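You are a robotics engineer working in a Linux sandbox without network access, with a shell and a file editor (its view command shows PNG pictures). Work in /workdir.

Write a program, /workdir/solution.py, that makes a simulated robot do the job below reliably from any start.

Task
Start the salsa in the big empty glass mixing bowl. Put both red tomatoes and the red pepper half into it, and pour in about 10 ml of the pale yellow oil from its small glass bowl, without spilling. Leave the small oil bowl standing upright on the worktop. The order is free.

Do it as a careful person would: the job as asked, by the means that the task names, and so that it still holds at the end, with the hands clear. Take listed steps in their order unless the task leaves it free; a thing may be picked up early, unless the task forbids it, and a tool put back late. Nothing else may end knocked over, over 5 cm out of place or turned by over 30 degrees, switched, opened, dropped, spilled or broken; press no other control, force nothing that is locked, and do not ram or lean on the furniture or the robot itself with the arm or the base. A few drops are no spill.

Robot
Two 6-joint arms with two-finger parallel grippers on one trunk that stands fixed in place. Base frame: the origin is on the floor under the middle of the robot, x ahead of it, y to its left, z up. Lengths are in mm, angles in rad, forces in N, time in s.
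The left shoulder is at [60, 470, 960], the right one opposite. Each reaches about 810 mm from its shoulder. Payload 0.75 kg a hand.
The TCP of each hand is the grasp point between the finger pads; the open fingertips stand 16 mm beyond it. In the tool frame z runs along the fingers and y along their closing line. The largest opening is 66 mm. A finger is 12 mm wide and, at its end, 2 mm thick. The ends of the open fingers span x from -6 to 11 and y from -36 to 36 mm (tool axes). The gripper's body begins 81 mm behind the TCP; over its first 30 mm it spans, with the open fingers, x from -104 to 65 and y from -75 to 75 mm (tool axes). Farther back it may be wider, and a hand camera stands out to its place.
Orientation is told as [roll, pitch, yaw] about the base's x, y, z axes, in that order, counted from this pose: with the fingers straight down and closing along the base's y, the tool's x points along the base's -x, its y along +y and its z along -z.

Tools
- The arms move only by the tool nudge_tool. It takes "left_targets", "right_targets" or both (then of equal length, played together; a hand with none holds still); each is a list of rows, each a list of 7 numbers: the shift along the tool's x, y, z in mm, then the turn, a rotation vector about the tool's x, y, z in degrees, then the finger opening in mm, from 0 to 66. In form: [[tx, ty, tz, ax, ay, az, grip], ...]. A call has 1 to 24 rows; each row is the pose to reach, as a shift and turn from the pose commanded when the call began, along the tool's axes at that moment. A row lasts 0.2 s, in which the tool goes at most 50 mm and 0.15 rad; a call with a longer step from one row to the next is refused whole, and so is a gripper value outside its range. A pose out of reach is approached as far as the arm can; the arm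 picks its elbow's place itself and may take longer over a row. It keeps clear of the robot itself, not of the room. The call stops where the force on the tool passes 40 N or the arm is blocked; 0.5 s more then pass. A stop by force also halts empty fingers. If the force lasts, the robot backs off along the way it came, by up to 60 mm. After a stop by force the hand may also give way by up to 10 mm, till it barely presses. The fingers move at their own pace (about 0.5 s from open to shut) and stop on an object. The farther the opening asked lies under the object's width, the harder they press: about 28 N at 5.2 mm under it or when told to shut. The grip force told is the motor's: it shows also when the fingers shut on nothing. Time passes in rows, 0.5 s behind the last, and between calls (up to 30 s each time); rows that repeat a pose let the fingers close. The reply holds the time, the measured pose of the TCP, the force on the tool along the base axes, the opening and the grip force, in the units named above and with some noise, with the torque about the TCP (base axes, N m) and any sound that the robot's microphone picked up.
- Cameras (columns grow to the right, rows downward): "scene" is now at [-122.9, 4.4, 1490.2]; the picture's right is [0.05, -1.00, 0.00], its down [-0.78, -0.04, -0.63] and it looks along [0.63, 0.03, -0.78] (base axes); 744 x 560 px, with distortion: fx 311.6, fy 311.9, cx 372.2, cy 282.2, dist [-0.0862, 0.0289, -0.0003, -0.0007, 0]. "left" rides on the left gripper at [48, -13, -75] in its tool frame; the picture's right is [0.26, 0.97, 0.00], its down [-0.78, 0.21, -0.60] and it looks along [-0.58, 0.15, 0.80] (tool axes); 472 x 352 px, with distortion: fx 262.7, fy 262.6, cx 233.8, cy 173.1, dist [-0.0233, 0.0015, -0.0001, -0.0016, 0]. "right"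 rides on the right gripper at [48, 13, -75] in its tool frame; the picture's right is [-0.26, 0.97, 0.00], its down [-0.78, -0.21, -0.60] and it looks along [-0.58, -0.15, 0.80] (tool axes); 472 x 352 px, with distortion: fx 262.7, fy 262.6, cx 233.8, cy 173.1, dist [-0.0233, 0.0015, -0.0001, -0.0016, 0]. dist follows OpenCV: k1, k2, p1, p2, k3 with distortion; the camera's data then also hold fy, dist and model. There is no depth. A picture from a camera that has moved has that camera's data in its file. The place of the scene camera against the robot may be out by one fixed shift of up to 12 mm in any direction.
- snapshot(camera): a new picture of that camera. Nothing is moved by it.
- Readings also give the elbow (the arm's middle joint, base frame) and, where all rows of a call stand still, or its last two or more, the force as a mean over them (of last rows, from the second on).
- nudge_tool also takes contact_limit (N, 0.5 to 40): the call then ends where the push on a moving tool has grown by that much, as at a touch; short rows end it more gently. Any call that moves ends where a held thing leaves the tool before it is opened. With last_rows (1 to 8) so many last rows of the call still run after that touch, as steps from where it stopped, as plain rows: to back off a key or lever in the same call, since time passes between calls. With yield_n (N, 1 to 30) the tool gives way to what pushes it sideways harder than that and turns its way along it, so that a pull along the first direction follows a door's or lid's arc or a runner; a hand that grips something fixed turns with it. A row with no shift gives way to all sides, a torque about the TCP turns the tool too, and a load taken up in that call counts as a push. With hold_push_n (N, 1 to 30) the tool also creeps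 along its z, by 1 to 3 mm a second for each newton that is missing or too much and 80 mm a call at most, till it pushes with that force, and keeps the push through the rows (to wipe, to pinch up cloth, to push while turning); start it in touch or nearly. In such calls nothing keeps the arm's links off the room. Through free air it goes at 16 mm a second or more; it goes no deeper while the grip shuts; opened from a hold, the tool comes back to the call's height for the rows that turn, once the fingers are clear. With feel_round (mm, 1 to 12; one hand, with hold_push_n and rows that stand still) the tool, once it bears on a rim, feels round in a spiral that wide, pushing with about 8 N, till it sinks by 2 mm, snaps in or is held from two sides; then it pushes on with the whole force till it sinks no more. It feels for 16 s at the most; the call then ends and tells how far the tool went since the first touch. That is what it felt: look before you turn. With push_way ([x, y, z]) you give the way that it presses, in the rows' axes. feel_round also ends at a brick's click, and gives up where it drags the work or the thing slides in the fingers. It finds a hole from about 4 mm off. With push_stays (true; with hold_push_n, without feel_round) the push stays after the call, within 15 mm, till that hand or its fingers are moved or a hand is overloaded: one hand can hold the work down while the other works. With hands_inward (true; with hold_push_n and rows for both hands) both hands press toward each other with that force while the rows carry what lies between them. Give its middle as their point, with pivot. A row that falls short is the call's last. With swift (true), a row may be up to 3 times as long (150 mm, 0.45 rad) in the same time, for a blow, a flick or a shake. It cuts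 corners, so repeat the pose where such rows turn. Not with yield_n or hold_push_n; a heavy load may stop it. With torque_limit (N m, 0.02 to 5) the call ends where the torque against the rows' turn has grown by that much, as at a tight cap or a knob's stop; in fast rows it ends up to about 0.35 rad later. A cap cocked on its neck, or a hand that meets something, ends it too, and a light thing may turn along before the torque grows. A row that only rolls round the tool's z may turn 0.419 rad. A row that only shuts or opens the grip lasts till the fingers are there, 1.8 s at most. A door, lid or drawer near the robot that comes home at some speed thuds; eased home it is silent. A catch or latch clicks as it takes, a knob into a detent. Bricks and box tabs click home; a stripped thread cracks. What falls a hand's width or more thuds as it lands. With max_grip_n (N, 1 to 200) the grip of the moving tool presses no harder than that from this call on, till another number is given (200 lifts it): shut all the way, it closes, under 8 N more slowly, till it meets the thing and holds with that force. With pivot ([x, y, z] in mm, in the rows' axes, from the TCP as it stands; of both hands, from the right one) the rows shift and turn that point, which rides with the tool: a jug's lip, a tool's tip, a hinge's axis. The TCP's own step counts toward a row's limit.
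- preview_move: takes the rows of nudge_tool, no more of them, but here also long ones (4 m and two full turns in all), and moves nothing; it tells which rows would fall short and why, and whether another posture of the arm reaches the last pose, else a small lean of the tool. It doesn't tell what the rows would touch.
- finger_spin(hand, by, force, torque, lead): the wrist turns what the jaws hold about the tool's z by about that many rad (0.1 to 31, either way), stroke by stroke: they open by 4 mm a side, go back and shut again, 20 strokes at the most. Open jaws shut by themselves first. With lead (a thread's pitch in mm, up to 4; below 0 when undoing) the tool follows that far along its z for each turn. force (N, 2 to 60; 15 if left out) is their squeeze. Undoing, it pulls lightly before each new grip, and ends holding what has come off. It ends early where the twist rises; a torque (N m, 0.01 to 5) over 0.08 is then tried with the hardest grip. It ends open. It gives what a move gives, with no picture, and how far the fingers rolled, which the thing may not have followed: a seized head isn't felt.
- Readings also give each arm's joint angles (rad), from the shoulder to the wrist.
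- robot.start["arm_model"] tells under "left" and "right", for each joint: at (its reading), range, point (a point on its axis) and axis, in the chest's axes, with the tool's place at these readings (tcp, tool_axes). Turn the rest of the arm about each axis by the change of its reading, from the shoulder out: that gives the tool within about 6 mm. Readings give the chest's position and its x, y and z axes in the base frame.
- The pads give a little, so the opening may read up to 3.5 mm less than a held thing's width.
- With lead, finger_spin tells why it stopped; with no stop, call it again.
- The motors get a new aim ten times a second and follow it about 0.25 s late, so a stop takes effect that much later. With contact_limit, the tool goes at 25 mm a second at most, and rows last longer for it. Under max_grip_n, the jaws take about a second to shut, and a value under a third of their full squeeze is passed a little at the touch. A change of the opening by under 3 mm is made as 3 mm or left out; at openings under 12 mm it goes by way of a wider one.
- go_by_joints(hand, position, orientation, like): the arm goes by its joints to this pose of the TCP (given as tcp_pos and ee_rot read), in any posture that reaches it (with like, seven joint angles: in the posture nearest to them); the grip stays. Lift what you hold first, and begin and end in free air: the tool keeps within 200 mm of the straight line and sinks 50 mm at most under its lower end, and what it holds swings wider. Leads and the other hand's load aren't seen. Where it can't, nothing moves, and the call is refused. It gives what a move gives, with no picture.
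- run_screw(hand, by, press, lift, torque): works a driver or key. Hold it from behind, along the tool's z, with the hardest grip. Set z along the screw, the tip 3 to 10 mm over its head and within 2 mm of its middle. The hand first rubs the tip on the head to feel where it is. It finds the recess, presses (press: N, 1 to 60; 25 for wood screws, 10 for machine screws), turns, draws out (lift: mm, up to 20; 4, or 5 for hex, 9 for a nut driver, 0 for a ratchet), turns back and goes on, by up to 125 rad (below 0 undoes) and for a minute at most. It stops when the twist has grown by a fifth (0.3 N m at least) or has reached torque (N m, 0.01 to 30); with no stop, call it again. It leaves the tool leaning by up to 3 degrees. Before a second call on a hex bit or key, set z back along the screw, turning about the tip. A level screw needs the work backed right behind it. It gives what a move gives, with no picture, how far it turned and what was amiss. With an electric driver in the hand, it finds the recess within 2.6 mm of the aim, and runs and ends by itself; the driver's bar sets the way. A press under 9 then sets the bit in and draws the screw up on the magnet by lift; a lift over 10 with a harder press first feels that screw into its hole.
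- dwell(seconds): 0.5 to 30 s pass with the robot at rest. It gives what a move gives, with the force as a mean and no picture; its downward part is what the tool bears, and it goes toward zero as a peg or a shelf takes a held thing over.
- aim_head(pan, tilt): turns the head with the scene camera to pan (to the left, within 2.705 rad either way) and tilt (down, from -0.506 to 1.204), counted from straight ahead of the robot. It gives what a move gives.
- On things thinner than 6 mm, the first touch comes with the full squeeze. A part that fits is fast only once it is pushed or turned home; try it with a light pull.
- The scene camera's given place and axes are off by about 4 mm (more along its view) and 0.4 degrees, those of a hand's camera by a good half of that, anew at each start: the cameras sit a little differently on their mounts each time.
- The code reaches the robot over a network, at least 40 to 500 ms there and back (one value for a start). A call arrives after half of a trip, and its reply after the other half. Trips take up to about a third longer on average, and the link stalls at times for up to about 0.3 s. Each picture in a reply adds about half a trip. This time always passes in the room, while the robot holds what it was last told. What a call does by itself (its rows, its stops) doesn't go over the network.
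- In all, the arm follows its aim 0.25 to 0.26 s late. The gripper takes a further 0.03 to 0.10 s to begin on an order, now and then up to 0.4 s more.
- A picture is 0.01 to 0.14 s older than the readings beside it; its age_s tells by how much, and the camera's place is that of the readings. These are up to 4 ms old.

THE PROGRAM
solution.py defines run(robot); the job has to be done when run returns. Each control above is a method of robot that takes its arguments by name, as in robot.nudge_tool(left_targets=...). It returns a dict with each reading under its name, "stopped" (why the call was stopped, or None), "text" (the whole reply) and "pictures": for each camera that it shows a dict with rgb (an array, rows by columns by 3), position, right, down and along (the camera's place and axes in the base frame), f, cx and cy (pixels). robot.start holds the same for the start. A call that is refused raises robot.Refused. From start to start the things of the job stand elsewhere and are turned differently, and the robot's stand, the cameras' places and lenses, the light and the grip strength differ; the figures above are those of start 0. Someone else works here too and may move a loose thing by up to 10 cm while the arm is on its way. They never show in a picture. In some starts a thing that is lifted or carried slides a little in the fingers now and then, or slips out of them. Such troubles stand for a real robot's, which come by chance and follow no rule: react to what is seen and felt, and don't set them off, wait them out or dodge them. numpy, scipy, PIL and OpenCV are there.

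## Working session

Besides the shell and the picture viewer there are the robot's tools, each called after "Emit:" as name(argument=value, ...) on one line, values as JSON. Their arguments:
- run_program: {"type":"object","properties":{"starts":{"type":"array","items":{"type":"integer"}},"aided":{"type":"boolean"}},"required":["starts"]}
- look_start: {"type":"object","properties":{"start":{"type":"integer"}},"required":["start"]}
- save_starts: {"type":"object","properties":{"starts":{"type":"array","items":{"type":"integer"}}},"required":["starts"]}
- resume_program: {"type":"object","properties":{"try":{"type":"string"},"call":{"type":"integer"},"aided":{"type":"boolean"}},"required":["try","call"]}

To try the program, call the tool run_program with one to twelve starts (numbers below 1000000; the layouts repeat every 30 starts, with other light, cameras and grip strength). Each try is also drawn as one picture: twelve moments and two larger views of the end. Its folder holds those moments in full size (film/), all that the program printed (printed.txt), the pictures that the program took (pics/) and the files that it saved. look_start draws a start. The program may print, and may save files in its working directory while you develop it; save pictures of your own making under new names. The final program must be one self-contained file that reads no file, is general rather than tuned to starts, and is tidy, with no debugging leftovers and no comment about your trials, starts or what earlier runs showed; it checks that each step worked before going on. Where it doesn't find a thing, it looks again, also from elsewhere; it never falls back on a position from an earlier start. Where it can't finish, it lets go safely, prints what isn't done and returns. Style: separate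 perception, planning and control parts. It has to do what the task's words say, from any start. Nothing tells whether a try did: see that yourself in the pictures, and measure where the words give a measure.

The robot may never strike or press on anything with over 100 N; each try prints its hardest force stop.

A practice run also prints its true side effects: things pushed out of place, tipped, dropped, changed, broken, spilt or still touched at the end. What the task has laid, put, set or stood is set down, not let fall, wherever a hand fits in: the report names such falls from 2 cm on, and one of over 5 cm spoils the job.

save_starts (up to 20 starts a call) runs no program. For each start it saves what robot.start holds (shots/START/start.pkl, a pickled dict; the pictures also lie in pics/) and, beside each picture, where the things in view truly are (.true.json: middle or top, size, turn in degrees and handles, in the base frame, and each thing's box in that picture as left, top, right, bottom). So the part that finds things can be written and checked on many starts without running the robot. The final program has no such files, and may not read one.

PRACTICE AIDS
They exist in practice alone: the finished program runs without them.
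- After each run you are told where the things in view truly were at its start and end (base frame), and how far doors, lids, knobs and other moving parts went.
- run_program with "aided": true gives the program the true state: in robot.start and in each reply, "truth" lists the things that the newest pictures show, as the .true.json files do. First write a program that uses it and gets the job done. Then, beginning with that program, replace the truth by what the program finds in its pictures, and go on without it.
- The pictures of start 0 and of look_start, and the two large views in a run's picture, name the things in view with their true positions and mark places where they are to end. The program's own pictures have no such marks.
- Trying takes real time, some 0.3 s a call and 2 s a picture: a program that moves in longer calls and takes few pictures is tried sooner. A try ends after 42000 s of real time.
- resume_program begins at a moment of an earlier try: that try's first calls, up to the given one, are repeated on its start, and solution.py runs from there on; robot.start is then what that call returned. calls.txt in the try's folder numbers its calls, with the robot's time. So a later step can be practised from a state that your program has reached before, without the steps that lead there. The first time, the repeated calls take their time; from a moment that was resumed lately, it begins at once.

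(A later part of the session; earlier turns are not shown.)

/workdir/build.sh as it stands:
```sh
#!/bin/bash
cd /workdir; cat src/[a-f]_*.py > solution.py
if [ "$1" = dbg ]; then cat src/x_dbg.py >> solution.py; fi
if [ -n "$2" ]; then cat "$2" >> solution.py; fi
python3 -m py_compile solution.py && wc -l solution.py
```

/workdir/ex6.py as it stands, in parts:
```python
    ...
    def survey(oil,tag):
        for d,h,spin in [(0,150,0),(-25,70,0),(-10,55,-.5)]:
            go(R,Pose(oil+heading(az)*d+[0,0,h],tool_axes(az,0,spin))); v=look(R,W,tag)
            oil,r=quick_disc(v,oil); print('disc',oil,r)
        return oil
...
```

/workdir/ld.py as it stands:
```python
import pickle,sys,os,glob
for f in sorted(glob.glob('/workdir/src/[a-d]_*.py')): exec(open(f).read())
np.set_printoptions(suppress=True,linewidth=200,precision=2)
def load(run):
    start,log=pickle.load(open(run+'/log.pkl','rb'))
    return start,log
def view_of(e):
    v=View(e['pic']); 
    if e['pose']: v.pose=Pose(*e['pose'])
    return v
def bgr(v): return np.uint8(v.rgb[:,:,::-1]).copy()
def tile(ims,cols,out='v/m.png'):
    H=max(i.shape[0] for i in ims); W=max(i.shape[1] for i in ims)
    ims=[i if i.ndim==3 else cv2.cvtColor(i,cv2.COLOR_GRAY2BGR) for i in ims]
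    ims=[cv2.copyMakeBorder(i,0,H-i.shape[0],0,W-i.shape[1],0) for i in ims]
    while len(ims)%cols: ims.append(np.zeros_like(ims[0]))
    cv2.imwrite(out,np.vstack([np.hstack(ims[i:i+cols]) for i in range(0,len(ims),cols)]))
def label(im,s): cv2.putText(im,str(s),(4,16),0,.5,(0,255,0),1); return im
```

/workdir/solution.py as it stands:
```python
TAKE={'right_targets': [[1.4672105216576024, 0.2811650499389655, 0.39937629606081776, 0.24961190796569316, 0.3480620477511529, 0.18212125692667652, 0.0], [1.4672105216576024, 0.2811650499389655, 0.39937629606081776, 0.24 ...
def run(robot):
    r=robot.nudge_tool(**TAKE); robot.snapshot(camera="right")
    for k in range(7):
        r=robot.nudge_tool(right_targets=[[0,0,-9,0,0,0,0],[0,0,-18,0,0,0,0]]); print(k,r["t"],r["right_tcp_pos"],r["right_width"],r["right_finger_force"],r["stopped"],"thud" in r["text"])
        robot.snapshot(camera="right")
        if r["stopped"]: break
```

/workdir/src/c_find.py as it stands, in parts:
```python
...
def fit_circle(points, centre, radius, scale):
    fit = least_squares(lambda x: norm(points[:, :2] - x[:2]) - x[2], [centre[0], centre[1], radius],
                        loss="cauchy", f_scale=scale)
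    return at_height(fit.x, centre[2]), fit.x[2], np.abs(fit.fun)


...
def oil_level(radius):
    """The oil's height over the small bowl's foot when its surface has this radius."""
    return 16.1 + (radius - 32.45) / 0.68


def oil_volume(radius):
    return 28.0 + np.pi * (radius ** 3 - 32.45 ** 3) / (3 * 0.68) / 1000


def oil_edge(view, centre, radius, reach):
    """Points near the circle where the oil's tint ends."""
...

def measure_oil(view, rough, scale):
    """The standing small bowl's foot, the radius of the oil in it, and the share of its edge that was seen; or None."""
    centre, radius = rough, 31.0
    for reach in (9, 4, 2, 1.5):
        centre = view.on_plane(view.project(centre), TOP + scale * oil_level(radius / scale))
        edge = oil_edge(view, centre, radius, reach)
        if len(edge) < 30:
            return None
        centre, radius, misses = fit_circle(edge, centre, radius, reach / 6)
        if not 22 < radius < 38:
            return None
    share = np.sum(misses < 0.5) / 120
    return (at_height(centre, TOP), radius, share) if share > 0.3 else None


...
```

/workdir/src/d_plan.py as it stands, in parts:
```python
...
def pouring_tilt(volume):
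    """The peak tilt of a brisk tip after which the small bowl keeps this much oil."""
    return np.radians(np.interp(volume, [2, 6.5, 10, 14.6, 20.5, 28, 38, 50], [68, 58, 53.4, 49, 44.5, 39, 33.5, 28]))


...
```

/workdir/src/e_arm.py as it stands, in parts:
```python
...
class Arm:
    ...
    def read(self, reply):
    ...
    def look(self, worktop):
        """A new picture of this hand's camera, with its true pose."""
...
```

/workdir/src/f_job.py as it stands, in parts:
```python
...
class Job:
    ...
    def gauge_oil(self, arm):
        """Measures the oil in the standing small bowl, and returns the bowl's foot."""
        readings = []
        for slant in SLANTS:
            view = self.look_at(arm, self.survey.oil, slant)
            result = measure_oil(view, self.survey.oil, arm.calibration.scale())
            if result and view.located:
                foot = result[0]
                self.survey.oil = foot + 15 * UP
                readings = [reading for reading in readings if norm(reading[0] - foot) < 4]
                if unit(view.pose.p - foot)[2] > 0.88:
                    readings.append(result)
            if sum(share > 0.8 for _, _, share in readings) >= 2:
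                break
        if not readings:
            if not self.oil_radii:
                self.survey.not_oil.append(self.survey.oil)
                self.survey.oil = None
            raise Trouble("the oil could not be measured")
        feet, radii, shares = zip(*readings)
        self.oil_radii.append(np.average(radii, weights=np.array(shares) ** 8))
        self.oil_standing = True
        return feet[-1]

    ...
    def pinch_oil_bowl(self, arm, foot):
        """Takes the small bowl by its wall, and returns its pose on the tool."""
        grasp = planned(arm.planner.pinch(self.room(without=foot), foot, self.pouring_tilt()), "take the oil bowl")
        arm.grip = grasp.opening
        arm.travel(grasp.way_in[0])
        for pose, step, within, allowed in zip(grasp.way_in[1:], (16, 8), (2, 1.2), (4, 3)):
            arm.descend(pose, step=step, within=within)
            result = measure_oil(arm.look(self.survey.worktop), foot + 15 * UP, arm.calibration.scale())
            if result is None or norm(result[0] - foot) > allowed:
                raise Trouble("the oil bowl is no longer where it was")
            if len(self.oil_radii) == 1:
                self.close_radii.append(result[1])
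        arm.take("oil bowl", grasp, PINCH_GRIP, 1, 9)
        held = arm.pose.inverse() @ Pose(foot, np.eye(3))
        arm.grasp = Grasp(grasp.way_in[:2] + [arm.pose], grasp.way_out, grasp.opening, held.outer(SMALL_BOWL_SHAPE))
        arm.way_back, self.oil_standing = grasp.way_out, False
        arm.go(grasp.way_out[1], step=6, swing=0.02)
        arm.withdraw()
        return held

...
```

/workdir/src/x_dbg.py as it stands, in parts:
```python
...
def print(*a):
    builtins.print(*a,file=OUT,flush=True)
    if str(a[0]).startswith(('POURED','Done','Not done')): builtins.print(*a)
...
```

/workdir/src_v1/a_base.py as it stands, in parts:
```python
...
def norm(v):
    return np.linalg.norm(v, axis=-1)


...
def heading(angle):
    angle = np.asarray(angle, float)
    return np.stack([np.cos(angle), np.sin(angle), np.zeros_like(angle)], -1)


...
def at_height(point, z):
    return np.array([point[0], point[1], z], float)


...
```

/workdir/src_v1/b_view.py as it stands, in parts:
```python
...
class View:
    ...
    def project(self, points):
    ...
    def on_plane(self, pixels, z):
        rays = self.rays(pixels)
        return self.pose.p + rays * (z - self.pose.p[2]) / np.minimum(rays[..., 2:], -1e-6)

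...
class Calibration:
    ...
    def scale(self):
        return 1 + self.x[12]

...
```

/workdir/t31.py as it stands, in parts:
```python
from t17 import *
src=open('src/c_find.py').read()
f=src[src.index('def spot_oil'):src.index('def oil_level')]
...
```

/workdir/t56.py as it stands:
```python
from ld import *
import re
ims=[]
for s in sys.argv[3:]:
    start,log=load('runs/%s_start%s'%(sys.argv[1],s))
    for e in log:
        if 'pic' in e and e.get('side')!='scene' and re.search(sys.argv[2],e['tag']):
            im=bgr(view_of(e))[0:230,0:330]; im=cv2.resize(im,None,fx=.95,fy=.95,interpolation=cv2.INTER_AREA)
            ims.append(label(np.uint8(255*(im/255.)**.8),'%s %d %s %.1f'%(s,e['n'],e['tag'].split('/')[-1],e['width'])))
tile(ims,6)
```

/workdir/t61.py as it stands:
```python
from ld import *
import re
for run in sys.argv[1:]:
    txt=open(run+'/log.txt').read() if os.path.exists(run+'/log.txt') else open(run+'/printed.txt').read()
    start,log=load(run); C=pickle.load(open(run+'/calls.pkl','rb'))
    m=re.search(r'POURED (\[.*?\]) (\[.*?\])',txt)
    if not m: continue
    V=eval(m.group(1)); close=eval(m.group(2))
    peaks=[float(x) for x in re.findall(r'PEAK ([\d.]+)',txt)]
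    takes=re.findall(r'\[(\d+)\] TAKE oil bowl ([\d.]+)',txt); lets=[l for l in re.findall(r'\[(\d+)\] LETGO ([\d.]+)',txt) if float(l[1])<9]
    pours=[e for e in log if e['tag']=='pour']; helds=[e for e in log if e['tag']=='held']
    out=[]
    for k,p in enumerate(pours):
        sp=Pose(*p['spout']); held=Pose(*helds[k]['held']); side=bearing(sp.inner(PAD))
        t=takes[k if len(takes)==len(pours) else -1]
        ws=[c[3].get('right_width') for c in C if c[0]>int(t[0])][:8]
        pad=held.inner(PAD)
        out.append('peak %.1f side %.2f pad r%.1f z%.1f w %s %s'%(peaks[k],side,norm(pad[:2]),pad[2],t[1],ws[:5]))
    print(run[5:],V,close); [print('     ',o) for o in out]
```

View /workdir/v/m.png

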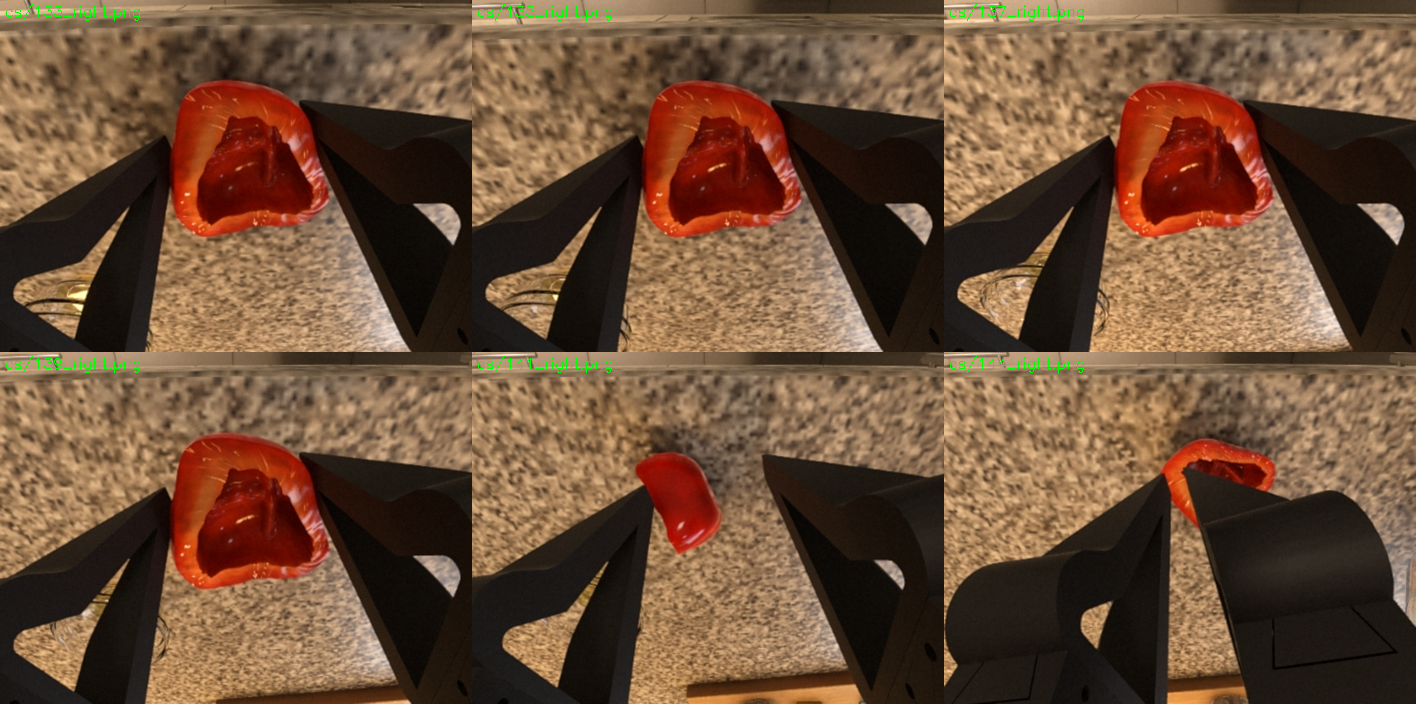

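```bash
cd /workdir; python3 t61.py runs/071_start* runs/068_start*; cat t46.py | head -60
```

```text
071_start60 [28.4, 16.7] [28.5, 27.9]
      peak 46.2 side -1.90 pad r39.2 z38.2 w 2.2 [2.2, 2.2, 2.2, 2.2, 2.2]
071_start62 [28.4, 16.1] [28.7, 26.0]
      peak 46.8 side -1.90 pad r40.5 z37.0 w 3.1 [3.1, 3.1, 3.1, 3.1, 3.1]
071_start64 [27.9, 27.9, 27.6, 16.7] [28.3]
      peak 46.3 side -1.55 pad r40.6 z36.3 w 2.2 [2.1, 2.1, 2.1, 2.1, 2.1]
071_start67 [29.0, 17.1] [28.9, 28.3]
      peak 46.1 side 1.55 pad r39.7 z37.0 w 2.7 [2.7, 2.7, 2.7, 2.1, 2.1]
071_start75 [28.6, 16.4] [28.6, 28.3]
      peak 45.9 side -1.90 pad r40.3 z37.1 w 3.4 [3.4, 3.4, 3.4, 3.4, 3.4]
071_start76 [28.7, 18.2] [28.2, 27.8]
      peak 46.1 side -1.90 pad r39.2 z37.9 w 3.5 [3.5, 3.5, 3.5, 3.5, 3.5]
071_start80 [27.2, 15.7] [27.7, 28.0]
      peak 46.8 side -1.90 pad r40.3 z37.1 w 3.2 [3.2, 3.2, 3.2, 3.2, 3.2]
071_start81 [28.2, 16.7] [28.1, 28.0]
      peak 45.9 side -1.90 pad r40.5 z35.6 w 3.3 [3.0, 3.0, 2.6, 2.6, 2.6]
068_start52 [29.1, 20.7] [28.5, 28.8]
      peak 44.3 side -1.90 pad r41.3 z35.7 w 3.4 [3.2, 3.2, 3.2, 3.2, 3.2]
068_start61 [28.6, 22.3, 16.5] [28.7, 28.7]
      peak 44.6 side -1.90 pad r40.6 z38.4 w 3.2 [3.1, 2.6, 2.6, 2.6, 2.6]
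      peak 46.3 side -1.90 pad r40.5 z39.0 w 2.3 [2.1, 2.1, 2.1, 2.1, 2.1]
068_start63 [28.1, 18.8] [27.2, 27.2]
      peak 45.5 side -1.55 pad r40.5 z37.7 w 3.6 [3.6, 3.6, 3.6, 3.6, 3.2]
068_start66 [28.0, 19.7] [28.7, 28.7]
      peak 45.0 side -1.90 pad r41.1 z37.3 w 3.5 [3.4, 3.4, 3.1, 3.1, 3.1]
068_start69 [29.5, 22.0, 18.4] [28.8, 28.9]
      peak 44.2 side -1.90 pad r40.4 z36.9 w 2.8 [2.8, 2.4, 2.2, 2.2, 2.2]
      peak 45.2 side -1.90 pad r40.5 z37.2 w 2.2 [2.2, 2.2, 2.2, 2.2, 2.2]
068_start73 [28.8, 18.5] [28.6, 28.0]
      peak 44.8 side -1.90 pad r40.7 z37.0 w 3.4 [3.4, 3.4, 3.4, 3.4, 3.4]
from ld import *
COLLAR=rings([(42,38),(42,29)],180)
def silhouette(v,bowl,count=150):
    px=v.project(bowl.outer(COLLAR)); dirs=heading(np.linspace(np.radians(120),np.radians(350),count))[:,:2]
    hull=cv2.convexHull(px.astype(np.float32))[:,0]; c=hull.mean(0)
    pts=along(np.vstack([hull,hull[:1]]),.5); a=np.arctan2(*(pts-c).T[::-1])%(2*np.pi)
    a=(a-np.radians(90))%(2*np.pi); pts=pts[np.argsort(a)]; a=np.sort(a); pts=pts[(a>np.radians(15))&(a<np.radians(262))]
    s=np.r_[0,np.cumsum(norm(np.diff(pts,axis=0)))]; t=np.arange(0,s[-1],1.)
    P=np.c_[np.interp(t,s,pts[:,0]),np.interp(t,s,pts[:,1])]
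    T=unit(np.gradient(cv2.GaussianBlur(P,(1,0),sigmaX=0.01,sigmaY=4,borderType=cv2.BORDER_REPLICATE),axis=0)); N=T[:,::-1]*[1,-1]
    return P,N
if __name__=='__main__':
  ims=[]
  for run in sys.argv[2:]:
    start,log=load('runs/'+run)
    held=Pose(*[e for e in log if e['tag']=='held'][0]['held'])
    row=[]
    for e in log:
        if e['tag'] in ['peek '+t for t in sys.argv[1].split(',')] or (e['tag'].endswith('enter_bowl') and e['side']=='right'):
            v=view_of(e); bowl=Pose(*e['tool'])@held; P,N=silhouette(v,bowl)
            G=(P[None]+N[None]*np.arange(14,-16,-.4)[:,None,None]).astype(np.float32)
            st=cv2.remap(v.rgb,G[...,0],G[...,1],cv2.INTER_CUBIC)
            st=np.uint8(255*np.clip(st/np.percentile(st,98),0,1)**.8)[...,::-1].copy(); st[35,::6]=(0,255,0)
            ims.append(label(cv2.copyMakeBorder(cv2.resize(st,(440,75)),0,4,0,4,0),run[2:3]+run[9:]))
  tile(ims,len(sys.argv[1].split(','))+1)
```

```bash
cd /workdir; python3 - <<'E'
p='src/d_plan.py'; s=open(p).read()
s=s.replace("[2, 6.5, 10, 14.6, 20.5, 28, 38, 50], [68, 58, 53.4, 49, 44.5, 39, 33.5, 28]","[2, 6.5, 10, 14.6, 18.4, 28, 38, 50], [67, 57, 52.3, 47.9, 45.5, 39, 33.5, 28]")
open(p,'w').write(s)
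E
for r in runs/071_start* runs/068_start*; do echo $r $(grep measure_oil $r/log.txt | sed -E 's/.*\] ([0-9.]+) ml share /\1:/; s/measure_oil//' | tr -d ' ' | tr '\n' ' '); done; python3 t56.py 071 pinch_oil_bowl 64 62 60 67 75
```

```text
runs/071_start60 28.24:0.94 28.52:0.88 28.55:0.67 27.90:0.51 16.77:0.92 16.67:0.94
runs/071_start62 27.63:0.85 27.72:0.85 28.37:0.62 25.69:0.40 16.03:0.85 16.02:0.82
runs/071_start64 27.76:0.90 27.56:0.89 28.26:0.62 None 28.16:0.95 28.23:0.88 28.41:0.65 28.46:0.48 27.93:0.97 27.92:0.97 28.05:0.62 28.00:0.48 16.65:0.97 16.78:0.98
runs/071_start67 27.19:0.77 27.33:0.66 28.01:0.92 28.05:0.74 29.19:0.86 28.68:0.68 28.03:0.51 17.15:0.77 17.02:0.80 17.00:0.93 17.12:0.78 17.26:0.87
runs/071_start75 28.61:0.97 28.57:0.98 28.73:0.65 28.45:0.46 16.60:1.00 16.56:1.00
runs/071_start76 29.54:0.94 29.47:0.97 28.62:0.65 28.14:0.49 18.35:0.81 18.27:0.82
runs/071_start80 26.35:1.00 26.33:0.95 27.09:0.61 27.39:0.49 15.55:0.99 15.63:0.99
runs/071_start81 29.03:0.93 29.04:0.94 28.91:0.66 28.82:0.48 17.08:0.96 17.13:0.94
runs/068_start52 30.22:0.97 30.70:0.99 29.13:0.52 29.45:0.54 20.92:0.97 20.82:0.98
runs/068_start61 28.98:0.93 28.73:0.92 28.95:0.64 29.02:0.50 22.41:0.93 22.28:0.97 22.98:0.68 23.05:0.52 16.48:0.97 16.68:0.94
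runs/068_start63 46.56:0.38 27.78:1.00 27.89:0.94 26.98:0.66 26.96:0.43 19.05:0.98 19.06:0.98
runs/068_start66 26.85:0.93 27.19:0.93 28.20:0.68 28.20:0.53 19.27:0.87 19.57:0.97
runs/068_start69 30.36:1.00 30.16:0.98 29.25:0.64 29.28:0.48 22.29:0.96 22.06:0.97 21.60:0.68 21.67:0.47 18.50:0.94 18.48:0.97
runs/068_start73 28.87:0.96 28.68:0.88 28.76:0.68 28.12:0.49 18.61:0.88 18.58:0.88
```

View /workdir/v/m.png

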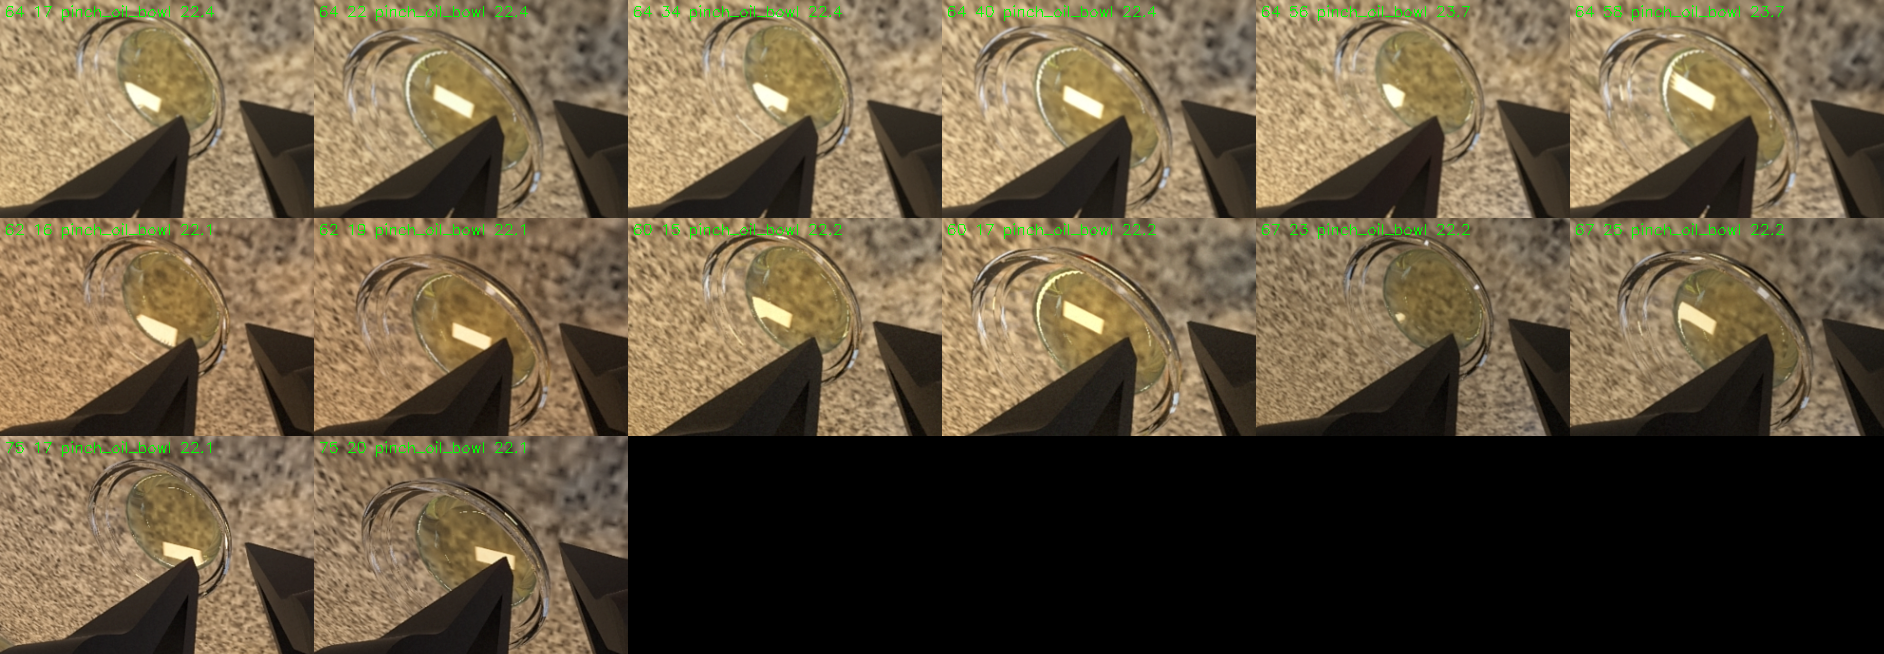

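```bash
cd /workdir; cat > t63.py <<'E'
from ld import *
def mo(view,rough,scale,radius,reaches,verbose=False):
    centre=rough
    for reach in reaches:
        centre = view.on_plane(view.project(centre), TOP + scale * oil_level(radius / scale))
        edge = oil_edge(view, centre, radius, reach)
        if len(edge) < 30: return 'few'
        centre, radius, misses = fit_circle(edge, centre, radius, reach / 6)
        if verbose: print('   ',reach,len(edge),centre,radius,np.sum(misses<.5))
        if not 22 < radius < 38: return 'rad'
    return '%s %.1f sh %.2f'%((centre-rough)[:2].round(1),oil_volume(radius/scale),np.sum(misses<.5)/120)
for run in sys.argv[1:]:
    start,log=load(run); last=None
    for e in log:
        if 'pic' not in e or e.get('side')=='scene': continue
        v=view_of(e); sc=1+e['x'][12]
        if e['tag'].endswith('gauge_oil/look_at'):
            r=measure_oil(v,v.on_plane(np.array([234.,85]),TOP+15),sc)
            if r: last=r
        if e['tag'].endswith('pinch_oil_bowl') and last:
            f=last[0]+15*UP; g=at_height(last[0],TOP+sc*oil_level(last[1]/sc))
            print(run[-2:],e['n'],'%-36s'%mo(v,f,sc,31.,(9,4,2,1.5),run[-2:]=='64' and e['n']==22),mo(v,g,sc,last[1],(4,2,1.5)))
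E
python3 t63.py runs/071_start* runs/068_start*
```

```text
60 15 [-0.5  0.4] 28.5 sh 0.67             [-0.5  0.3] 28.7 sh 0.66
60 17 [-0.5  0.4] 27.9 sh 0.51             [-0.2  0.3] 28.5 sh 0.51
62 16 [-0.6  0.1] 28.4 sh 0.62             [-0.6  0.1] 28.4 sh 0.62
62 19 [ 0.3 -1.6] 25.7 sh 0.40             [-0.4  0.1] 28.9 sh 0.47
64 17 [-0.5  0. ] 28.3 sh 0.62             [-0.5  0. ] 28.3 sh 0.62
    9 92 [ 473.91 -284.75  914.26] 31.61815807291791 9
    4 86 [ 472.8  -283.97  915.17] 31.709264427205767 24
    2 63 [ 472.61 -283.73  915.31] 31.842758522859356 32
    1.5 63 [ 472.56 -283.51  915.5 ] 31.729572072554745 35
64 22 [2.3 0.3] 26.0 sh 0.29               [-0.  -0.1] 28.1 sh 0.50
64 34 [-0.5  0.1] 28.4 sh 0.65             [-0.5  0.1] 28.4 sh 0.65
64 40 [-0.4  0. ] 28.5 sh 0.48             [-0.4  0. ] 28.6 sh 0.48
64 56 [-0.6  0.4] 28.1 sh 0.62             [-0.6  0.4] 28.1 sh 0.62
64 58 [-0.5  0.3] 28.0 sh 0.48             [-0.7  0.3] 27.7 sh 0.48
67 23 [ 0.1 -0. ] 28.7 sh 0.68             [ 0.2 -0. ] 28.7 sh 0.68
67 25 [ 0.1 -0.2] 28.0 sh 0.51             [ 0.2 -0.2] 28.2 sh 0.51
75 17 [-0.4  0.2] 28.7 sh 0.65             [-0.4  0.2] 28.8 sh 0.65
75 20 [-0.3  0.3] 28.5 sh 0.46             [-0.2  0.2] 28.7 sh 0.46
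76 16 [-0.2  0.2] 28.6 sh 0.65             [-0.1  0.2] 28.7 sh 0.65
76 20 [-0.4  0.4] 28.1 sh 0.49             [-0.3  0.3] 28.4 sh 0.49
80 18 [-0.1  0.4] 27.1 sh 0.61             [-0.1  0.4] 27.1 sh 0.61
80 24 [-0.1  0.3] 27.4 sh 0.49             [-0.1  0.3] 27.5 sh 0.49
81 17 [-0.6  0.4] 28.9 sh 0.66             [-0.6  0.3] 29.0 sh 0.66
81 20 [-0.7  0.3] 28.8 sh 0.48             [-0.6  0.2] 29.2 sh 0.48
52 17 [ 0.3 -0.3] 29.1 sh 0.52             [ 0.4 -0.3] 29.2 sh 0.51
52 21 [-0.1 -0.2] 29.4 sh 0.54             [ 0.2 -0.1] 30.0 sh 0.54
61 16 [-0.2  0.3] 29.0 sh 0.64             [-0.2  0.3] 29.1 sh 0.64
61 18 [-0.5  0.1] 29.0 sh 0.50             [-0.3  0.2] 29.4 sh 0.50
61 47 [-0.3  0.1] 23.0 sh 0.68             [-0.3  0.1] 23.0 sh 0.68
61 53 [-0.3  0.2] 23.1 sh 0.52             [-0.3  0.2] 23.1 sh 0.52
63 20 [ 0.7 -0.3] 27.0 sh 0.66             [ 0.6 -0.3] 26.9 sh 0.64
63 25 [ 0.4 -0.3] 27.0 sh 0.43             [ 0.4 -0.3] 26.9 sh 0.43
66 17 [-1.1  0.2] 28.2 sh 0.68             [-1.1  0.2] 28.3 sh 0.67
66 20 [-1.6  0.2] 28.2 sh 0.53             [-1.5  0.2] 28.5 sh 0.53
69 17 [ 0.4 -0.1] 29.2 sh 0.64             [ 0.4 -0.2] 29.3 sh 0.64
69 23 [-0.1 -0.4] 29.3 sh 0.48             [ 0.1 -0.4] 29.7 sh 0.49
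69 53 [ 0.3 -0.5] 21.6 sh 0.68             [ 0.3 -0.5] 21.6 sh 0.68
69 56 [ 0.2 -0.5] 21.7 sh 0.47             [ 0.1 -0.5] 21.5 sh 0.47
73 16 [-0.4 -0.1] 28.8 sh 0.68             [-0.4 -0.1] 28.8 sh 0.68
73 18 [-0.1 -0.1] 28.1 sh 0.49             [-0.  -0.2] 28.4 sh 0.49
```

```bash
cd /workdir; python3 - <<'E'
p='src/c_find.py'; s=open(p).read()
old=s[s.index('def measure_oil'):s.index('        centre = view.on_plane(view.project(centre), TOP + scale * oil_level')]
new='''def measure_oil(view, rough, scale, known=None):
    """The standing small bowl's foot, the radius of the oil in it, and the share of its edge that was seen; or None.

    With a known radius, the rough place is that of an earlier measurement and the search is narrower.
    """
    radius = known or 31.0
    centre = at_height(rough, TOP + scale * oil_level(radius / scale))
    for reach in (4, 2, 1.5) if known else (9, 4, 2, 1.5):
'''
s=s.replace(old,new); open(p,'w').write(s)
p='src/f_job.py'; s=open(p).read()
s=s.replace("measure_oil(arm.look(self.survey.worktop), foot + 15 * UP, arm.calibration.scale())","measure_oil(arm.look(self.survey.worktop), foot, arm.calibration.scale(), self.oil_radii[-1])")
open(p,'w').write(s)
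E
cat > t63.py <<'E'
from ld import *
from collections import Counter
cnt=Counter(); rng=np.random.default_rng(0); sh=[]
for run in sys.argv[1:]:
    start,log=load(run); last=None
    for e in log:
        if 'pic' not in e or e.get('side')=='scene': continue
        v=view_of(e); sc=1+e['x'][12]
        if e['tag'].endswith('gauge_oil/look_at'):
            r=measure_oil(v,v.on_plane(np.array([234.,85]),TOP+15),sc)
            if r: last=r
        if e['tag'].endswith('pinch_oil_bowl') and last:
            for d in (0,1.5,3,5,7,10,15,25,40,60,90):
                for k in range(4):
                    f=last[0]+d*heading(rng.uniform(0,6.3)); r=measure_oil(v,f,sc,last[1])
                    ok=r is not None and norm(r[0]-f)<3.5
                    cnt[d,ok]+=1
                    if ok and d>=5: sh.append((d,round(r[2],2),round(r[1]-last[1],1)))
print(sorted(cnt.items())); print(sh)
E
python3 t63.py runs/071_start* runs/068_start*
```

```text
[((0, np.True_), 144), ((1.5, np.True_), 144), ((3, np.False_), 16), ((3, np.True_), 128), ((5, np.False_), 133), ((5, np.True_), 11), ((7, np.False_), 140), ((7, np.True_), 4), ((10, False), 144), ((15, False), 144), ((25, False), 144), ((40, False), 144), ((60, False), 144), ((90, False), 144)]
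[(5, np.float64(0.33), np.float64(1.0)), (5, np.float64(0.36), np.float64(-2.0)), (5, np.float64(0.4), np.float64(-2.4)), (5, np.float64(0.31), np.float64(-0.4)), (5, np.float64(0.33), np.float64(-0.6)), (7, np.float64(0.38), np.float64(1.8)), (5, np.float64(0.31), np.float64(-2.3)), (5, np.float64(0.33), np.float64(-2.9)), (7, np.float64(0.36), np.float64(-2.9)), (5, np.float64(0.36), np.float64(-1.1)), (5, np.float64(0.38), np.float64(-1.7)), (5, np.float64(0.33), np.float64(-1.5)), (7, np.float64(0.31), np.float64(-2.8)), (5, np.float64(0.32), np.float64(0.5)), (7, np.float64(0.32), np.float64(0.5))]
```

```bash
cd /workdir; ./build.sh dbg
```

```text
1658 solution.py
```

Emit:
run_program(starts=[65,68,70,71,72,74,77,78,79,83,84,85])

```text
start 65: the program ran to its end; ended at 217 s after 119 calls; force stops 0; side effects: none; picture: runs/074_start65/film.png
truly, at the start (base frame, mm): tomato middle [475.0, 325.0, 923.0]; glass mixing bowl middle [418.0, 0.0, 949.0], turned -152.0 degrees; tomato middle [525.0, 227.0, 921.0]; red pepper half middle [440.0, -326.0, 916.0], turned 50.0 degrees; oil bowl middle [486.0, -213.0, 919.0], turned -71.0 degrees; speckled worktop top [740.0, 0.0, 900.0], turned -90.0 degrees; teaspoon middle [460.0, 700.0, 907.0], turned -82.0 degrees; pastry brush middle [540.0, 720.0, 906.0], turned -75.0 degrees; kitchen scale tare button middle [458.0, -781.0, 919.0], slid to -0.0 (shut 0.0, open 2.0); kitchen scale middle [540.0, -720.0, 909.0], turned -86.0 degrees
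truly, at the end (base frame, mm): tomato middle [413.0, -41.0, 928.0]; glass mixing bowl middle [418.0, 0.0, 949.0], turned -152.0 degrees; tomato middle [432.0, 7.0, 926.0]; red pepper half middle [380.0, 7.0, 928.0], turned -21.0 degrees; oil bowl middle [489.0, -217.0, 919.0], turned -72.0 degrees; speckled worktop top [740.0, 0.0, 900.0], turned -90.0 degrees; teaspoon middle [460.0, 700.0, 907.0], turned -82.0 degrees; kitchen scale tare button middle [458.0, -781.0, 919.0], slid to -0.0 (shut 0.0, open 2.0); kitchen scale middle [540.0, -720.0, 909.0], turned -86.0 degrees; pastry brush middle [540.0, 720.0, 906.0], turned -75.0 degrees
truly, parts that move: kitchen scale tare button slides from 0 (shut) to 2 (open) mm: -0 at the start, -0 to -0 on the way, -0 at the end; top pan unit pan drawer slides from 0 (shut) to 475 (open) mm: 0 at the start, 0 to 0 on the way, 0 at the end
POURED [29.6, 20.4] [29.6, 29.5] []
Done, with 9.2 ml of oil.

start 68: the program ran to its end; ended at 296 s after 160 calls; force stops 0; side effects: none; picture: runs/074_start68/film.png
truly, at the start (base frame, mm): tomato middle [399.0, 215.0, 923.0]; glass mixing bowl middle [407.0, 55.0, 949.0], turned 90.0 degrees; tomato middle [461.0, 306.0, 921.0]; red pepper half middle [418.0, -155.0, 916.0], turned -61.0 degrees; oil bowl middle [413.0, -314.0, 919.0], turned 74.0 degrees; speckled worktop top [690.0, 0.0, 900.0], turned -90.0 degrees; teaspoon middle [410.0, 700.0, 907.0], turned -82.0 degrees; pastry brush middle [490.0, 720.0, 906.0], turned -75.0 degrees; kitchen scale middle [490.0, -720.0, 909.0], turned -86.0 degrees; kitchen scale tare button middle [408.0, -781.0, 919.0], slid to -0.0 (shut 0.0, open 2.0)
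truly, at the end (base frame, mm): tomato middle [400.0, 19.0, 928.0]; glass mixing bowl middle [407.0, 55.0, 949.0], turned 90.0 degrees; tomato middle [417.0, 67.0, 926.0]; red pepper half middle [366.0, 63.0, 930.0], turned -18.0 degrees; oil bowl middle [413.0, -317.0, 919.0], turned 73.0 degrees; speckled worktop top [690.0, 0.0, 900.0], turned -90.0 degrees; teaspoon middle [410.0, 700.0, 907.0], turned -82.0 degrees; pastry brush middle [490.0, 720.0, 906.0], turned -75.0 degrees; kitchen scale middle [490.0, -720.0, 909.0], turned -86.0 degrees; kitchen scale tare button middle [408.0, -781.0, 919.0], slid to -0.0 (shut 0.0, open 2.0)
truly, parts that move: kitchen scale tare button slides from 0 (shut) to 2 (open) mm: -0 at the start, -0 to -0 on the way, -0 at the end
POURED [28.8, 19.8] [28.9, 28.7] ['the pepper half is no longer where it was', 'the pepper half slipped out of the right hand', 'the pepper half slipped out of the right hand']
Done, with 9.0 ml of oil.

start 70: the program ran to its end; ended at 215 s after 126 calls; force stops 1, the hardest at 40 N; side effects: none; picture: runs/074_start70/film.png
truly, at the start (base frame, mm): tomato middle [421.0, 200.0, 923.0]; glass mixing bowl middle [460.0, -30.0, 949.0], turned 5.0 degrees; tomato middle [544.0, 203.0, 921.0]; red pepper half middle [415.0, -296.0, 916.0], turned 7.0 degrees; oil bowl middle [520.0, -236.0, 919.0], turned -91.0 degrees; speckled worktop top [740.0, -50.0, 900.0], turned -90.0 degrees; teaspoon middle [460.0, 650.0, 907.0], turned -82.0 degrees; pastry brush middle [540.0, 670.0, 906.0], turned -75.0 degrees
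truly, at the end (base frame, mm): tomato middle [442.0, -71.0, 930.0]; glass mixing bowl middle [449.0, -32.0, 949.0], turned 4.0 degrees; tomato middle [436.0, 8.0, 929.0]; red pepper half middle [482.0, -44.0, 921.0], turned 21.0 degrees; oil bowl middle [520.0, -235.0, 919.0], turned -89.0 degrees; speckled worktop top [740.0, -50.0, 900.0], turned -90.0 degrees; teaspoon middle [460.0, 650.0, 907.0], turned -82.0 degrees; pastry brush middle [540.0, 670.0, 906.0], turned -75.0 degrees
POURED [29.2, 20.4] [28.9, 29.0] ['the left arm was stopped in row 1 (left hand): the force on the tool p']
Done, with 8.8 ml of oil.

start 71: the program ran to its end; ended at 217 s after 120 calls; force stops 0; side effects: none; picture: runs/074_start71/film.png
truly, at the start (base frame, mm): tomato middle [427.0, 276.0, 923.0]; glass mixing bowl middle [370.0, -8.0, 949.0], turned -69.0 degrees; tomato middle [458.0, 185.0, 921.0]; red pepper half middle [311.0, -309.0, 916.0], turned -66.0 degrees; oil bowl middle [469.0, -217.0, 919.0], turned -158.0 degrees; speckled worktop top [690.0, 0.0, 900.0], turned -90.0 degrees; teaspoon middle [410.0, 700.0, 907.0], turned -82.0 degrees; pastry brush middle [490.0, 720.0, 906.0], turned -75.0 degrees; kitchen scale middle [490.0, -720.0, 909.0], turned -86.0 degrees; kitchen scale tare button middle [408.0, -781.0, 919.0], slid to -0.0 (shut 0.0, open 2.0)
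truly, at the end (base frame, mm): tomato middle [348.0, -38.0, 928.0]; glass mixing bowl middle [370.0, -8.0, 949.0], turned -69.0 degrees; tomato middle [365.0, 12.0, 926.0]; red pepper half middle [408.0, -23.0, 926.0], turned 129.0 degrees; oil bowl middle [469.0, -217.0, 919.0], turned -157.0 degrees; speckled worktop top [690.0, 0.0, 900.0], turned -90.0 degrees; teaspoon middle [410.0, 700.0, 907.0], turned -82.0 degrees; kitchen scale middle [490.0, -720.0, 909.0], turned -86.0 degrees; kitchen scale tare button middle [408.0, -781.0, 919.0], slid to -0.0 (shut 0.0, open 2.0); pastry brush middle [490.0, 720.0, 906.0], turned -75.0 degrees
truly, parts that move: kitchen scale tare button slides from 0 (shut) to 2 (open) mm: -0 at the start, -0 to -0 on the way, -0 at the end
POURED [28.8, 19.5] [29.2, 29.9] []
Done, with 9.4 ml of oil.

start 72: the program ran to its end; ended at 199 s after 112 calls; force stops 0; side effects: none; picture: runs/074_start72/film.png
truly, at the start (base frame, mm): tomato middle [370.0, 192.0, 923.0]; glass mixing bowl middle [368.0, -11.0, 949.0], turned -180.0 degrees; tomato middle [497.0, 160.0, 921.0]; red pepper half middle [320.0, -302.0, 916.0], turned 161.0 degrees; oil bowl middle [474.0, -184.0, 919.0], turned -96.0 degrees; speckled worktop top [690.0, -50.0, 900.0], turned -90.0 degrees; teaspoon middle [410.0, 650.0, 907.0], turned -82.0 degrees; pastry brush middle [490.0, 670.0, 906.0], turned -75.0 degrees; kitchen scale middle [490.0, -770.0, 909.0], turned -86.0 degrees; kitchen scale tare button middle [408.0, -831.0, 919.0], slid to -0.0 (shut 0.0, open 2.0)
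truly, at the end (base frame, mm): tomato middle [344.0, -41.0, 928.0]; glass mixing bowl middle [368.0, -11.0, 949.0], turned -180.0 degrees; tomato middle [365.0, 11.0, 926.0]; red pepper half middle [408.0, -28.0, 926.0], turned 131.0 degrees; oil bowl middle [477.0, -183.0, 919.0], turned -94.0 degrees; speckled worktop top [690.0, -50.0, 900.0], turned -90.0 degrees; teaspoon middle [410.0, 650.0, 907.0], turned -82.0 degrees; pastry brush middle [490.0, 670.0, 906.0], turned -75.0 degrees; kitchen scale middle [490.0, -770.0, 909.0], turned -86.0 degrees
truly, parts that move: kitchen scale tare button slides from 0 (shut) to 2 (open) mm: -0 at the start, -0 to -0 on the way, -0 at the end; right middle cupboard door turns from 0 (shut) to 108 (open) degrees: 0 at the start, 0 to 0 on the way, 0 at the end
POURED [29.0, 20.8] [29.4, 29.5] []
Done, with 8.2 ml of oil.

start 74: the program ran to its end; ended at 321 s after 174 calls; force stops 0; side effects: none; picture: runs/074_start74/film.png
truly, at the start (base frame, mm): tomato middle [425.0, 198.0, 923.0]; glass mixing bowl middle [422.0, 2.0, 949.0], turned 120.0 degrees; tomato middle [541.0, 265.0, 921.0]; red pepper half middle [433.0, -373.0, 916.0], turned 85.0 degrees; oil bowl middle [406.0, -238.0, 919.0], turned -124.0 degrees; speckled worktop top [740.0, -50.0, 900.0], turned -90.0 degrees; teaspoon middle [460.0, 650.0, 907.0], turned -82.0 degrees; pastry brush middle [540.0, 670.0, 906.0], turned -75.0 degrees
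truly, at the end (base frame, mm): tomato middle [417.0, -39.0, 928.0]; glass mixing bowl middle [422.0, 2.0, 949.0], turned 120.0 degrees; tomato middle [442.0, 16.0, 926.0]; red pepper half middle [394.0, 10.0, 924.0], turned 78.0 degrees; oil bowl middle [407.0, -240.0, 919.0], turned -120.0 degrees; speckled worktop top [740.0, -50.0, 900.0], turned -90.0 degrees; teaspoon middle [460.0, 650.0, 907.0], turned -82.0 degrees; pastry brush middle [540.0, 670.0, 906.0], turned -75.0 degrees
truly, parts that move: left middle cupboard door turns from 0 (shut) to 108 (open) degrees: 0 at the start, 0 to 0 on the way, 0 at the end; top pan unit pan drawer slides from 0 (shut) to 475 (open) mm: 0 at the start, 0 to 0 on the way, 0 at the end
POURED [29.0, 21.7, 17.8] [28.6, 28.3] ['the pepper half slipped out of the right hand']
Done, with 11.1 ml of oil.

start 77: the program ran to its end; ended at 230 s after 126 calls; force stops 0; side effects: none; picture: runs/074_start77/film.png
truly, at the start (base frame, mm): tomato middle [473.0, 218.0, 923.0]; glass mixing bowl middle [430.0, -50.0, 949.0], turned -90.0 degrees; tomato middle [401.0, 137.0, 921.0]; red pepper half middle [374.0, -326.0, 916.0], turned -13.0 degrees; oil bowl middle [466.0, -220.0, 919.0], turned 85.0 degrees; speckled worktop top [690.0, -50.0, 900.0], turned -90.0 degrees; teaspoon middle [410.0, 650.0, 907.0], turned -82.0 degrees; pastry brush middle [490.0, 670.0, 906.0], turned -75.0 degrees; kitchen scale middle [490.0, -770.0, 909.0], turned -86.0 degrees; kitchen scale tare button middle [408.0, -831.0, 919.0], slid to -0.0 (shut 0.0, open 2.0)
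truly, at the end (base frame, mm): tomato middle [469.0, -66.0, 929.0]; glass mixing bowl middle [430.0, -50.0, 949.0], turned -90.0 degrees; tomato middle [423.0, -90.0, 927.0]; red pepper half middle [403.0, -44.0, 921.0], turned -14.0 degrees; oil bowl middle [468.0, -219.0, 919.0], turned 88.0 degrees; speckled worktop top [690.0, -50.0, 900.0], turned -90.0 degrees; teaspoon middle [410.0, 650.0, 907.0], turned -82.0 degrees; pastry brush middle [490.0, 670.0, 906.0], turned -75.0 degrees; kitchen scale middle [490.0, -770.0, 909.0], turned -86.0 degrees
truly, parts that move: kitchen scale tare button slides from 0 (shut) to 2 (open) mm: -0 at the start, -0 to -0 on the way, -0 at the end; top pan unit pan drawer slides from 0 (shut) to 475 (open) mm: 0 at the start, 0 to 0 on the way, 0 at the end
POURED [27.7, 18.5] [27.6, 27.9] ['the pepper half is no longer where it was']
Done, with 9.3 ml of oil.

start 78: the program ran to its end; ended at 294 s after 148 calls; force stops 0; side effects: none; picture: runs/074_start78/film.png
truly, at the start (base frame, mm): tomato middle [317.0, 238.0, 923.0]; glass mixing bowl middle [410.0, 13.0, 949.0], turned 1.0 degrees; tomato middle [482.0, 209.0, 921.0]; red pepper half middle [340.0, -271.0, 916.0], turned -110.0 degrees; oil bowl middle [493.0, -316.0, 919.0], turned -50.0 degrees; speckled worktop top [740.0, 0.0, 900.0], turned -90.0 degrees; teaspoon middle [460.0, 700.0, 907.0], turned -82.0 degrees; kitchen scale tare button middle [458.0, -781.0, 919.0], slid to -0.0 (shut 0.0, open 2.0); pastry brush middle [540.0, 720.0, 906.0], turned -75.0 degrees; kitchen scale middle [540.0, -720.0, 909.0], turned -86.0 degrees
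truly, at the end (base frame, mm): tomato middle [385.0, -17.0, 928.0]; glass mixing bowl middle [410.0, 13.0, 949.0], turned 1.0 degrees; tomato middle [406.0, 40.0, 926.0]; red pepper half middle [443.0, 0.0, 923.0], turned 151.0 degrees; oil bowl middle [503.0, -323.0, 919.0], turned -45.0 degrees; speckled worktop top [740.0, 0.0, 900.0], turned -90.0 degrees; teaspoon middle [460.0, 700.0, 907.0], turned -82.0 degrees; kitchen scale tare button middle [458.0, -781.0, 919.0], slid to -0.0 (shut 0.0, open 2.0); kitchen scale middle [540.0, -720.0, 909.0], turned -86.0 degrees; pastry brush middle [540.0, 720.0, 906.0], turned -75.0 degrees
truly, parts that move: kitchen scale tare button slides from 0 (shut) to 2 (open) mm: -0 at the start, -0 to -0 on the way, -0 at the end; left middle cupboard door turns from 0 (shut) to 108 (open) degrees: 0 at the start, 0 to 0 on the way, 0 at the end; right middle cupboard door turns from 0 (shut) to 108 (open) degrees: 0 at the start, 0 to 0 on the way, 0 at the end
POURED [28.7, 23.3, 17.1] [29.4, 29.0] []
Done, with 11.6 ml of oil.

start 79: the program ran to its end; ended at 227 s after 134 calls; force stops 0; side effects: none; picture: runs/074_start79/film.png
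truly, at the start (base frame, mm): tomato middle [487.0, 254.0, 923.0]; glass mixing bowl middle [453.0, 12.0, 949.0], turned 170.0 degrees; tomato middle [548.0, 184.0, 921.0]; red pepper half middle [465.0, -177.0, 916.0], turned 10.0 degrees; oil bowl middle [500.0, -317.0, 919.0], turned 148.0 degrees; speckled worktop top [740.0, 0.0, 900.0], turned -90.0 degrees; teaspoon middle [460.0, 700.0, 907.0], turned -82.0 degrees; pastry brush middle [540.0, 720.0, 906.0], turned -75.0 degrees; kitchen scale tare button middle [458.0, -781.0, 919.0], slid to -0.0 (shut 0.0, open 2.0); kitchen scale middle [540.0, -720.0, 909.0], turned -86.0 degrees
truly, at the end (base frame, mm): tomato middle [448.0, -30.0, 930.0]; glass mixing bowl middle [453.0, 12.0, 949.0], turned 170.0 degrees; tomato middle [473.0, 12.0, 926.0]; red pepper half middle [457.0, 62.0, 929.0], turned 89.0 degrees; oil bowl middle [503.0, -319.0, 919.0], turned 148.0 degrees; speckled worktop top [740.0, 0.0, 900.0], turned -90.0 degrees; teaspoon middle [460.0, 700.0, 907.0], turned -82.0 degrees; pastry brush middle [540.0, 720.0, 906.0], turned -75.0 degrees; kitchen scale tare button middle [458.0, -781.0, 919.0], slid to -0.0 (shut 0.0, open 2.0); kitchen scale middle [540.0, -720.0, 909.0], turned -86.0 degrees
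truly, parts that move: kitchen scale tare button slides from 0 (shut) to 2 (open) mm: -0 at the start, -0 to -0 on the way, -0 at the end
POURED [28.3, 18.5] [28.9, 28.3] ['the pepper half is no longer where it was']
Done, with 9.8 ml of oil.

start 83: the program ran to its end; ended at 220 s after 121 calls; force stops 0; side effects: none; picture: runs/074_start83/film.png
truly, at the start (base frame, mm): tomato middle [510.0, 280.0, 923.0]; glass mixing bowl middle [455.0, -35.0, 949.0], turned 85.0 degrees; tomato middle [496.0, 133.0, 921.0]; red pepper half middle [411.0, -297.0, 916.0], turned 79.0 degrees; oil bowl middle [553.0, -266.0, 919.0], turned -176.0 degrees; speckled worktop top [790.0, -50.0, 900.0], turned -90.0 degrees; teaspoon middle [510.0, 650.0, 907.0], turned -82.0 degrees; pastry brush middle [590.0, 670.0, 906.0], turned -75.0 degrees
truly, at the end (base frame, mm): tomato middle [494.0, -52.0, 929.0]; glass mixing bowl middle [455.0, -35.0, 949.0], turned 85.0 degrees; tomato middle [450.0, -75.0, 927.0]; red pepper half middle [425.0, -31.0, 921.0], turned -11.0 degrees; oil bowl middle [554.0, -267.0, 919.0], turned -176.0 degrees; speckled worktop top [790.0, -50.0, 900.0], turned -90.0 degrees; teaspoon middle [510.0, 650.0, 907.0], turned -82.0 degrees; pastry brush middle [590.0, 670.0, 906.0], turned -75.0 degrees
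truly, parts that move: left middle cupboard door turns from 0 (shut) to 108 (open) degrees: 0 at the start, 0 to 0 on the way, 0 at the end; right middle cupboard door turns from 0 (shut) to 108 (open) degrees: 0 at the start, 0 to 0 on the way, 0 at the end
POURED [27.9, 18.3] [28.7, 28.9] []
Done, with 9.5 ml of oil.

start 84: the program ran to its end; ended at 197 s after 116 calls; force stops 0; side effects: none; picture: runs/074_start84/film.png
truly, at the start (base frame, mm): tomato middle [342.0, 261.0, 923.0]; glass mixing bowl middle [423.0, -19.0, 949.0], turned 87.0 degrees; tomato middle [545.0, 191.0, 921.0]; red pepper half middle [366.0, -269.0, 916.0], turned 35.0 degrees; oil bowl middle [501.0, -309.0, 919.0], turned 90.0 degrees; speckled worktop top [740.0, -50.0, 900.0], turned -90.0 degrees; teaspoon middle [460.0, 650.0, 907.0], turned -82.0 degrees; pastry brush middle [540.0, 670.0, 906.0], turned -75.0 degrees
truly, at the end (base frame, mm): tomato middle [409.0, -58.0, 928.0]; glass mixing bowl middle [423.0, -19.0, 949.0], turned 87.0 degrees; tomato middle [426.0, -4.0, 926.0]; red pepper half middle [463.0, -37.0, 930.0], turned -66.0 degrees; oil bowl middle [503.0, -311.0, 919.0], turned 91.0 degrees; speckled worktop top [740.0, -50.0, 900.0], turned -90.0 degrees; teaspoon middle [460.0, 650.0, 907.0], turned -82.0 degrees; pastry brush middle [540.0, 670.0, 906.0], turned -75.0 degrees
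truly, parts that move: left middle cupboard door turns from 0 (shut) to 108 (open) degrees: 0 at the start, 0 to 0 on the way, 0 at the end; right middle cupboard door turns from 0 (shut) to 108 (open) degrees: 0 at the start, 0 to 0 on the way, 0 at the end
POURED [27.8, 18.3] [28.7, 28.8] []
Done, with 9.5 ml of oil.

start 85: the program ran to its end; ended at 297 s after 141 calls; force stops 0; side effects: none; picture: runs/074_start85/film.png
truly, at the start (base frame, mm): tomato middle [491.0, 203.0, 923.0]; glass mixing bowl middle [511.0, -16.0, 949.0], turned 24.0 degrees; tomato middle [649.0, 317.0, 921.0]; red pepper half middle [455.0, -247.0, 916.0], turned -139.0 degrees; oil bowl middle [593.0, -230.0, 919.0], turned -25.0 degrees; speckled worktop top [840.0, 0.0, 900.0], turned -90.0 degrees; teaspoon middle [560.0, 700.0, 907.0], turned -82.0 degrees
truly, at the end (base frame, mm): tomato middle [529.0, -53.0, 928.0]; glass mixing bowl middle [511.0, -16.0, 949.0], turned 24.0 degrees; tomato middle [525.0, -3.0, 928.0]; red pepper half middle [473.0, 11.0, 939.0], turned 3.0 degrees; oil bowl middle [594.0, -231.0, 919.0], turned -30.0 degrees; speckled worktop top [840.0, 0.0, 900.0], turned -90.0 degrees; teaspoon middle [560.0, 700.0, 907.0], turned -82.0 degrees
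truly, parts that move: left middle cupboard door turns from 0 (shut) to 108 (open) degrees: 0 at the start, 0 to 0 on the way, 0 at the end; right middle cupboard door turns from 0 (shut) to 108 (open) degrees: 0 at the start, 0 to 0 on the way, 0 at the end
POURED [28.0, 19.9] [27.8, 28.1] []
Done, with 8.1 ml of oil.
```

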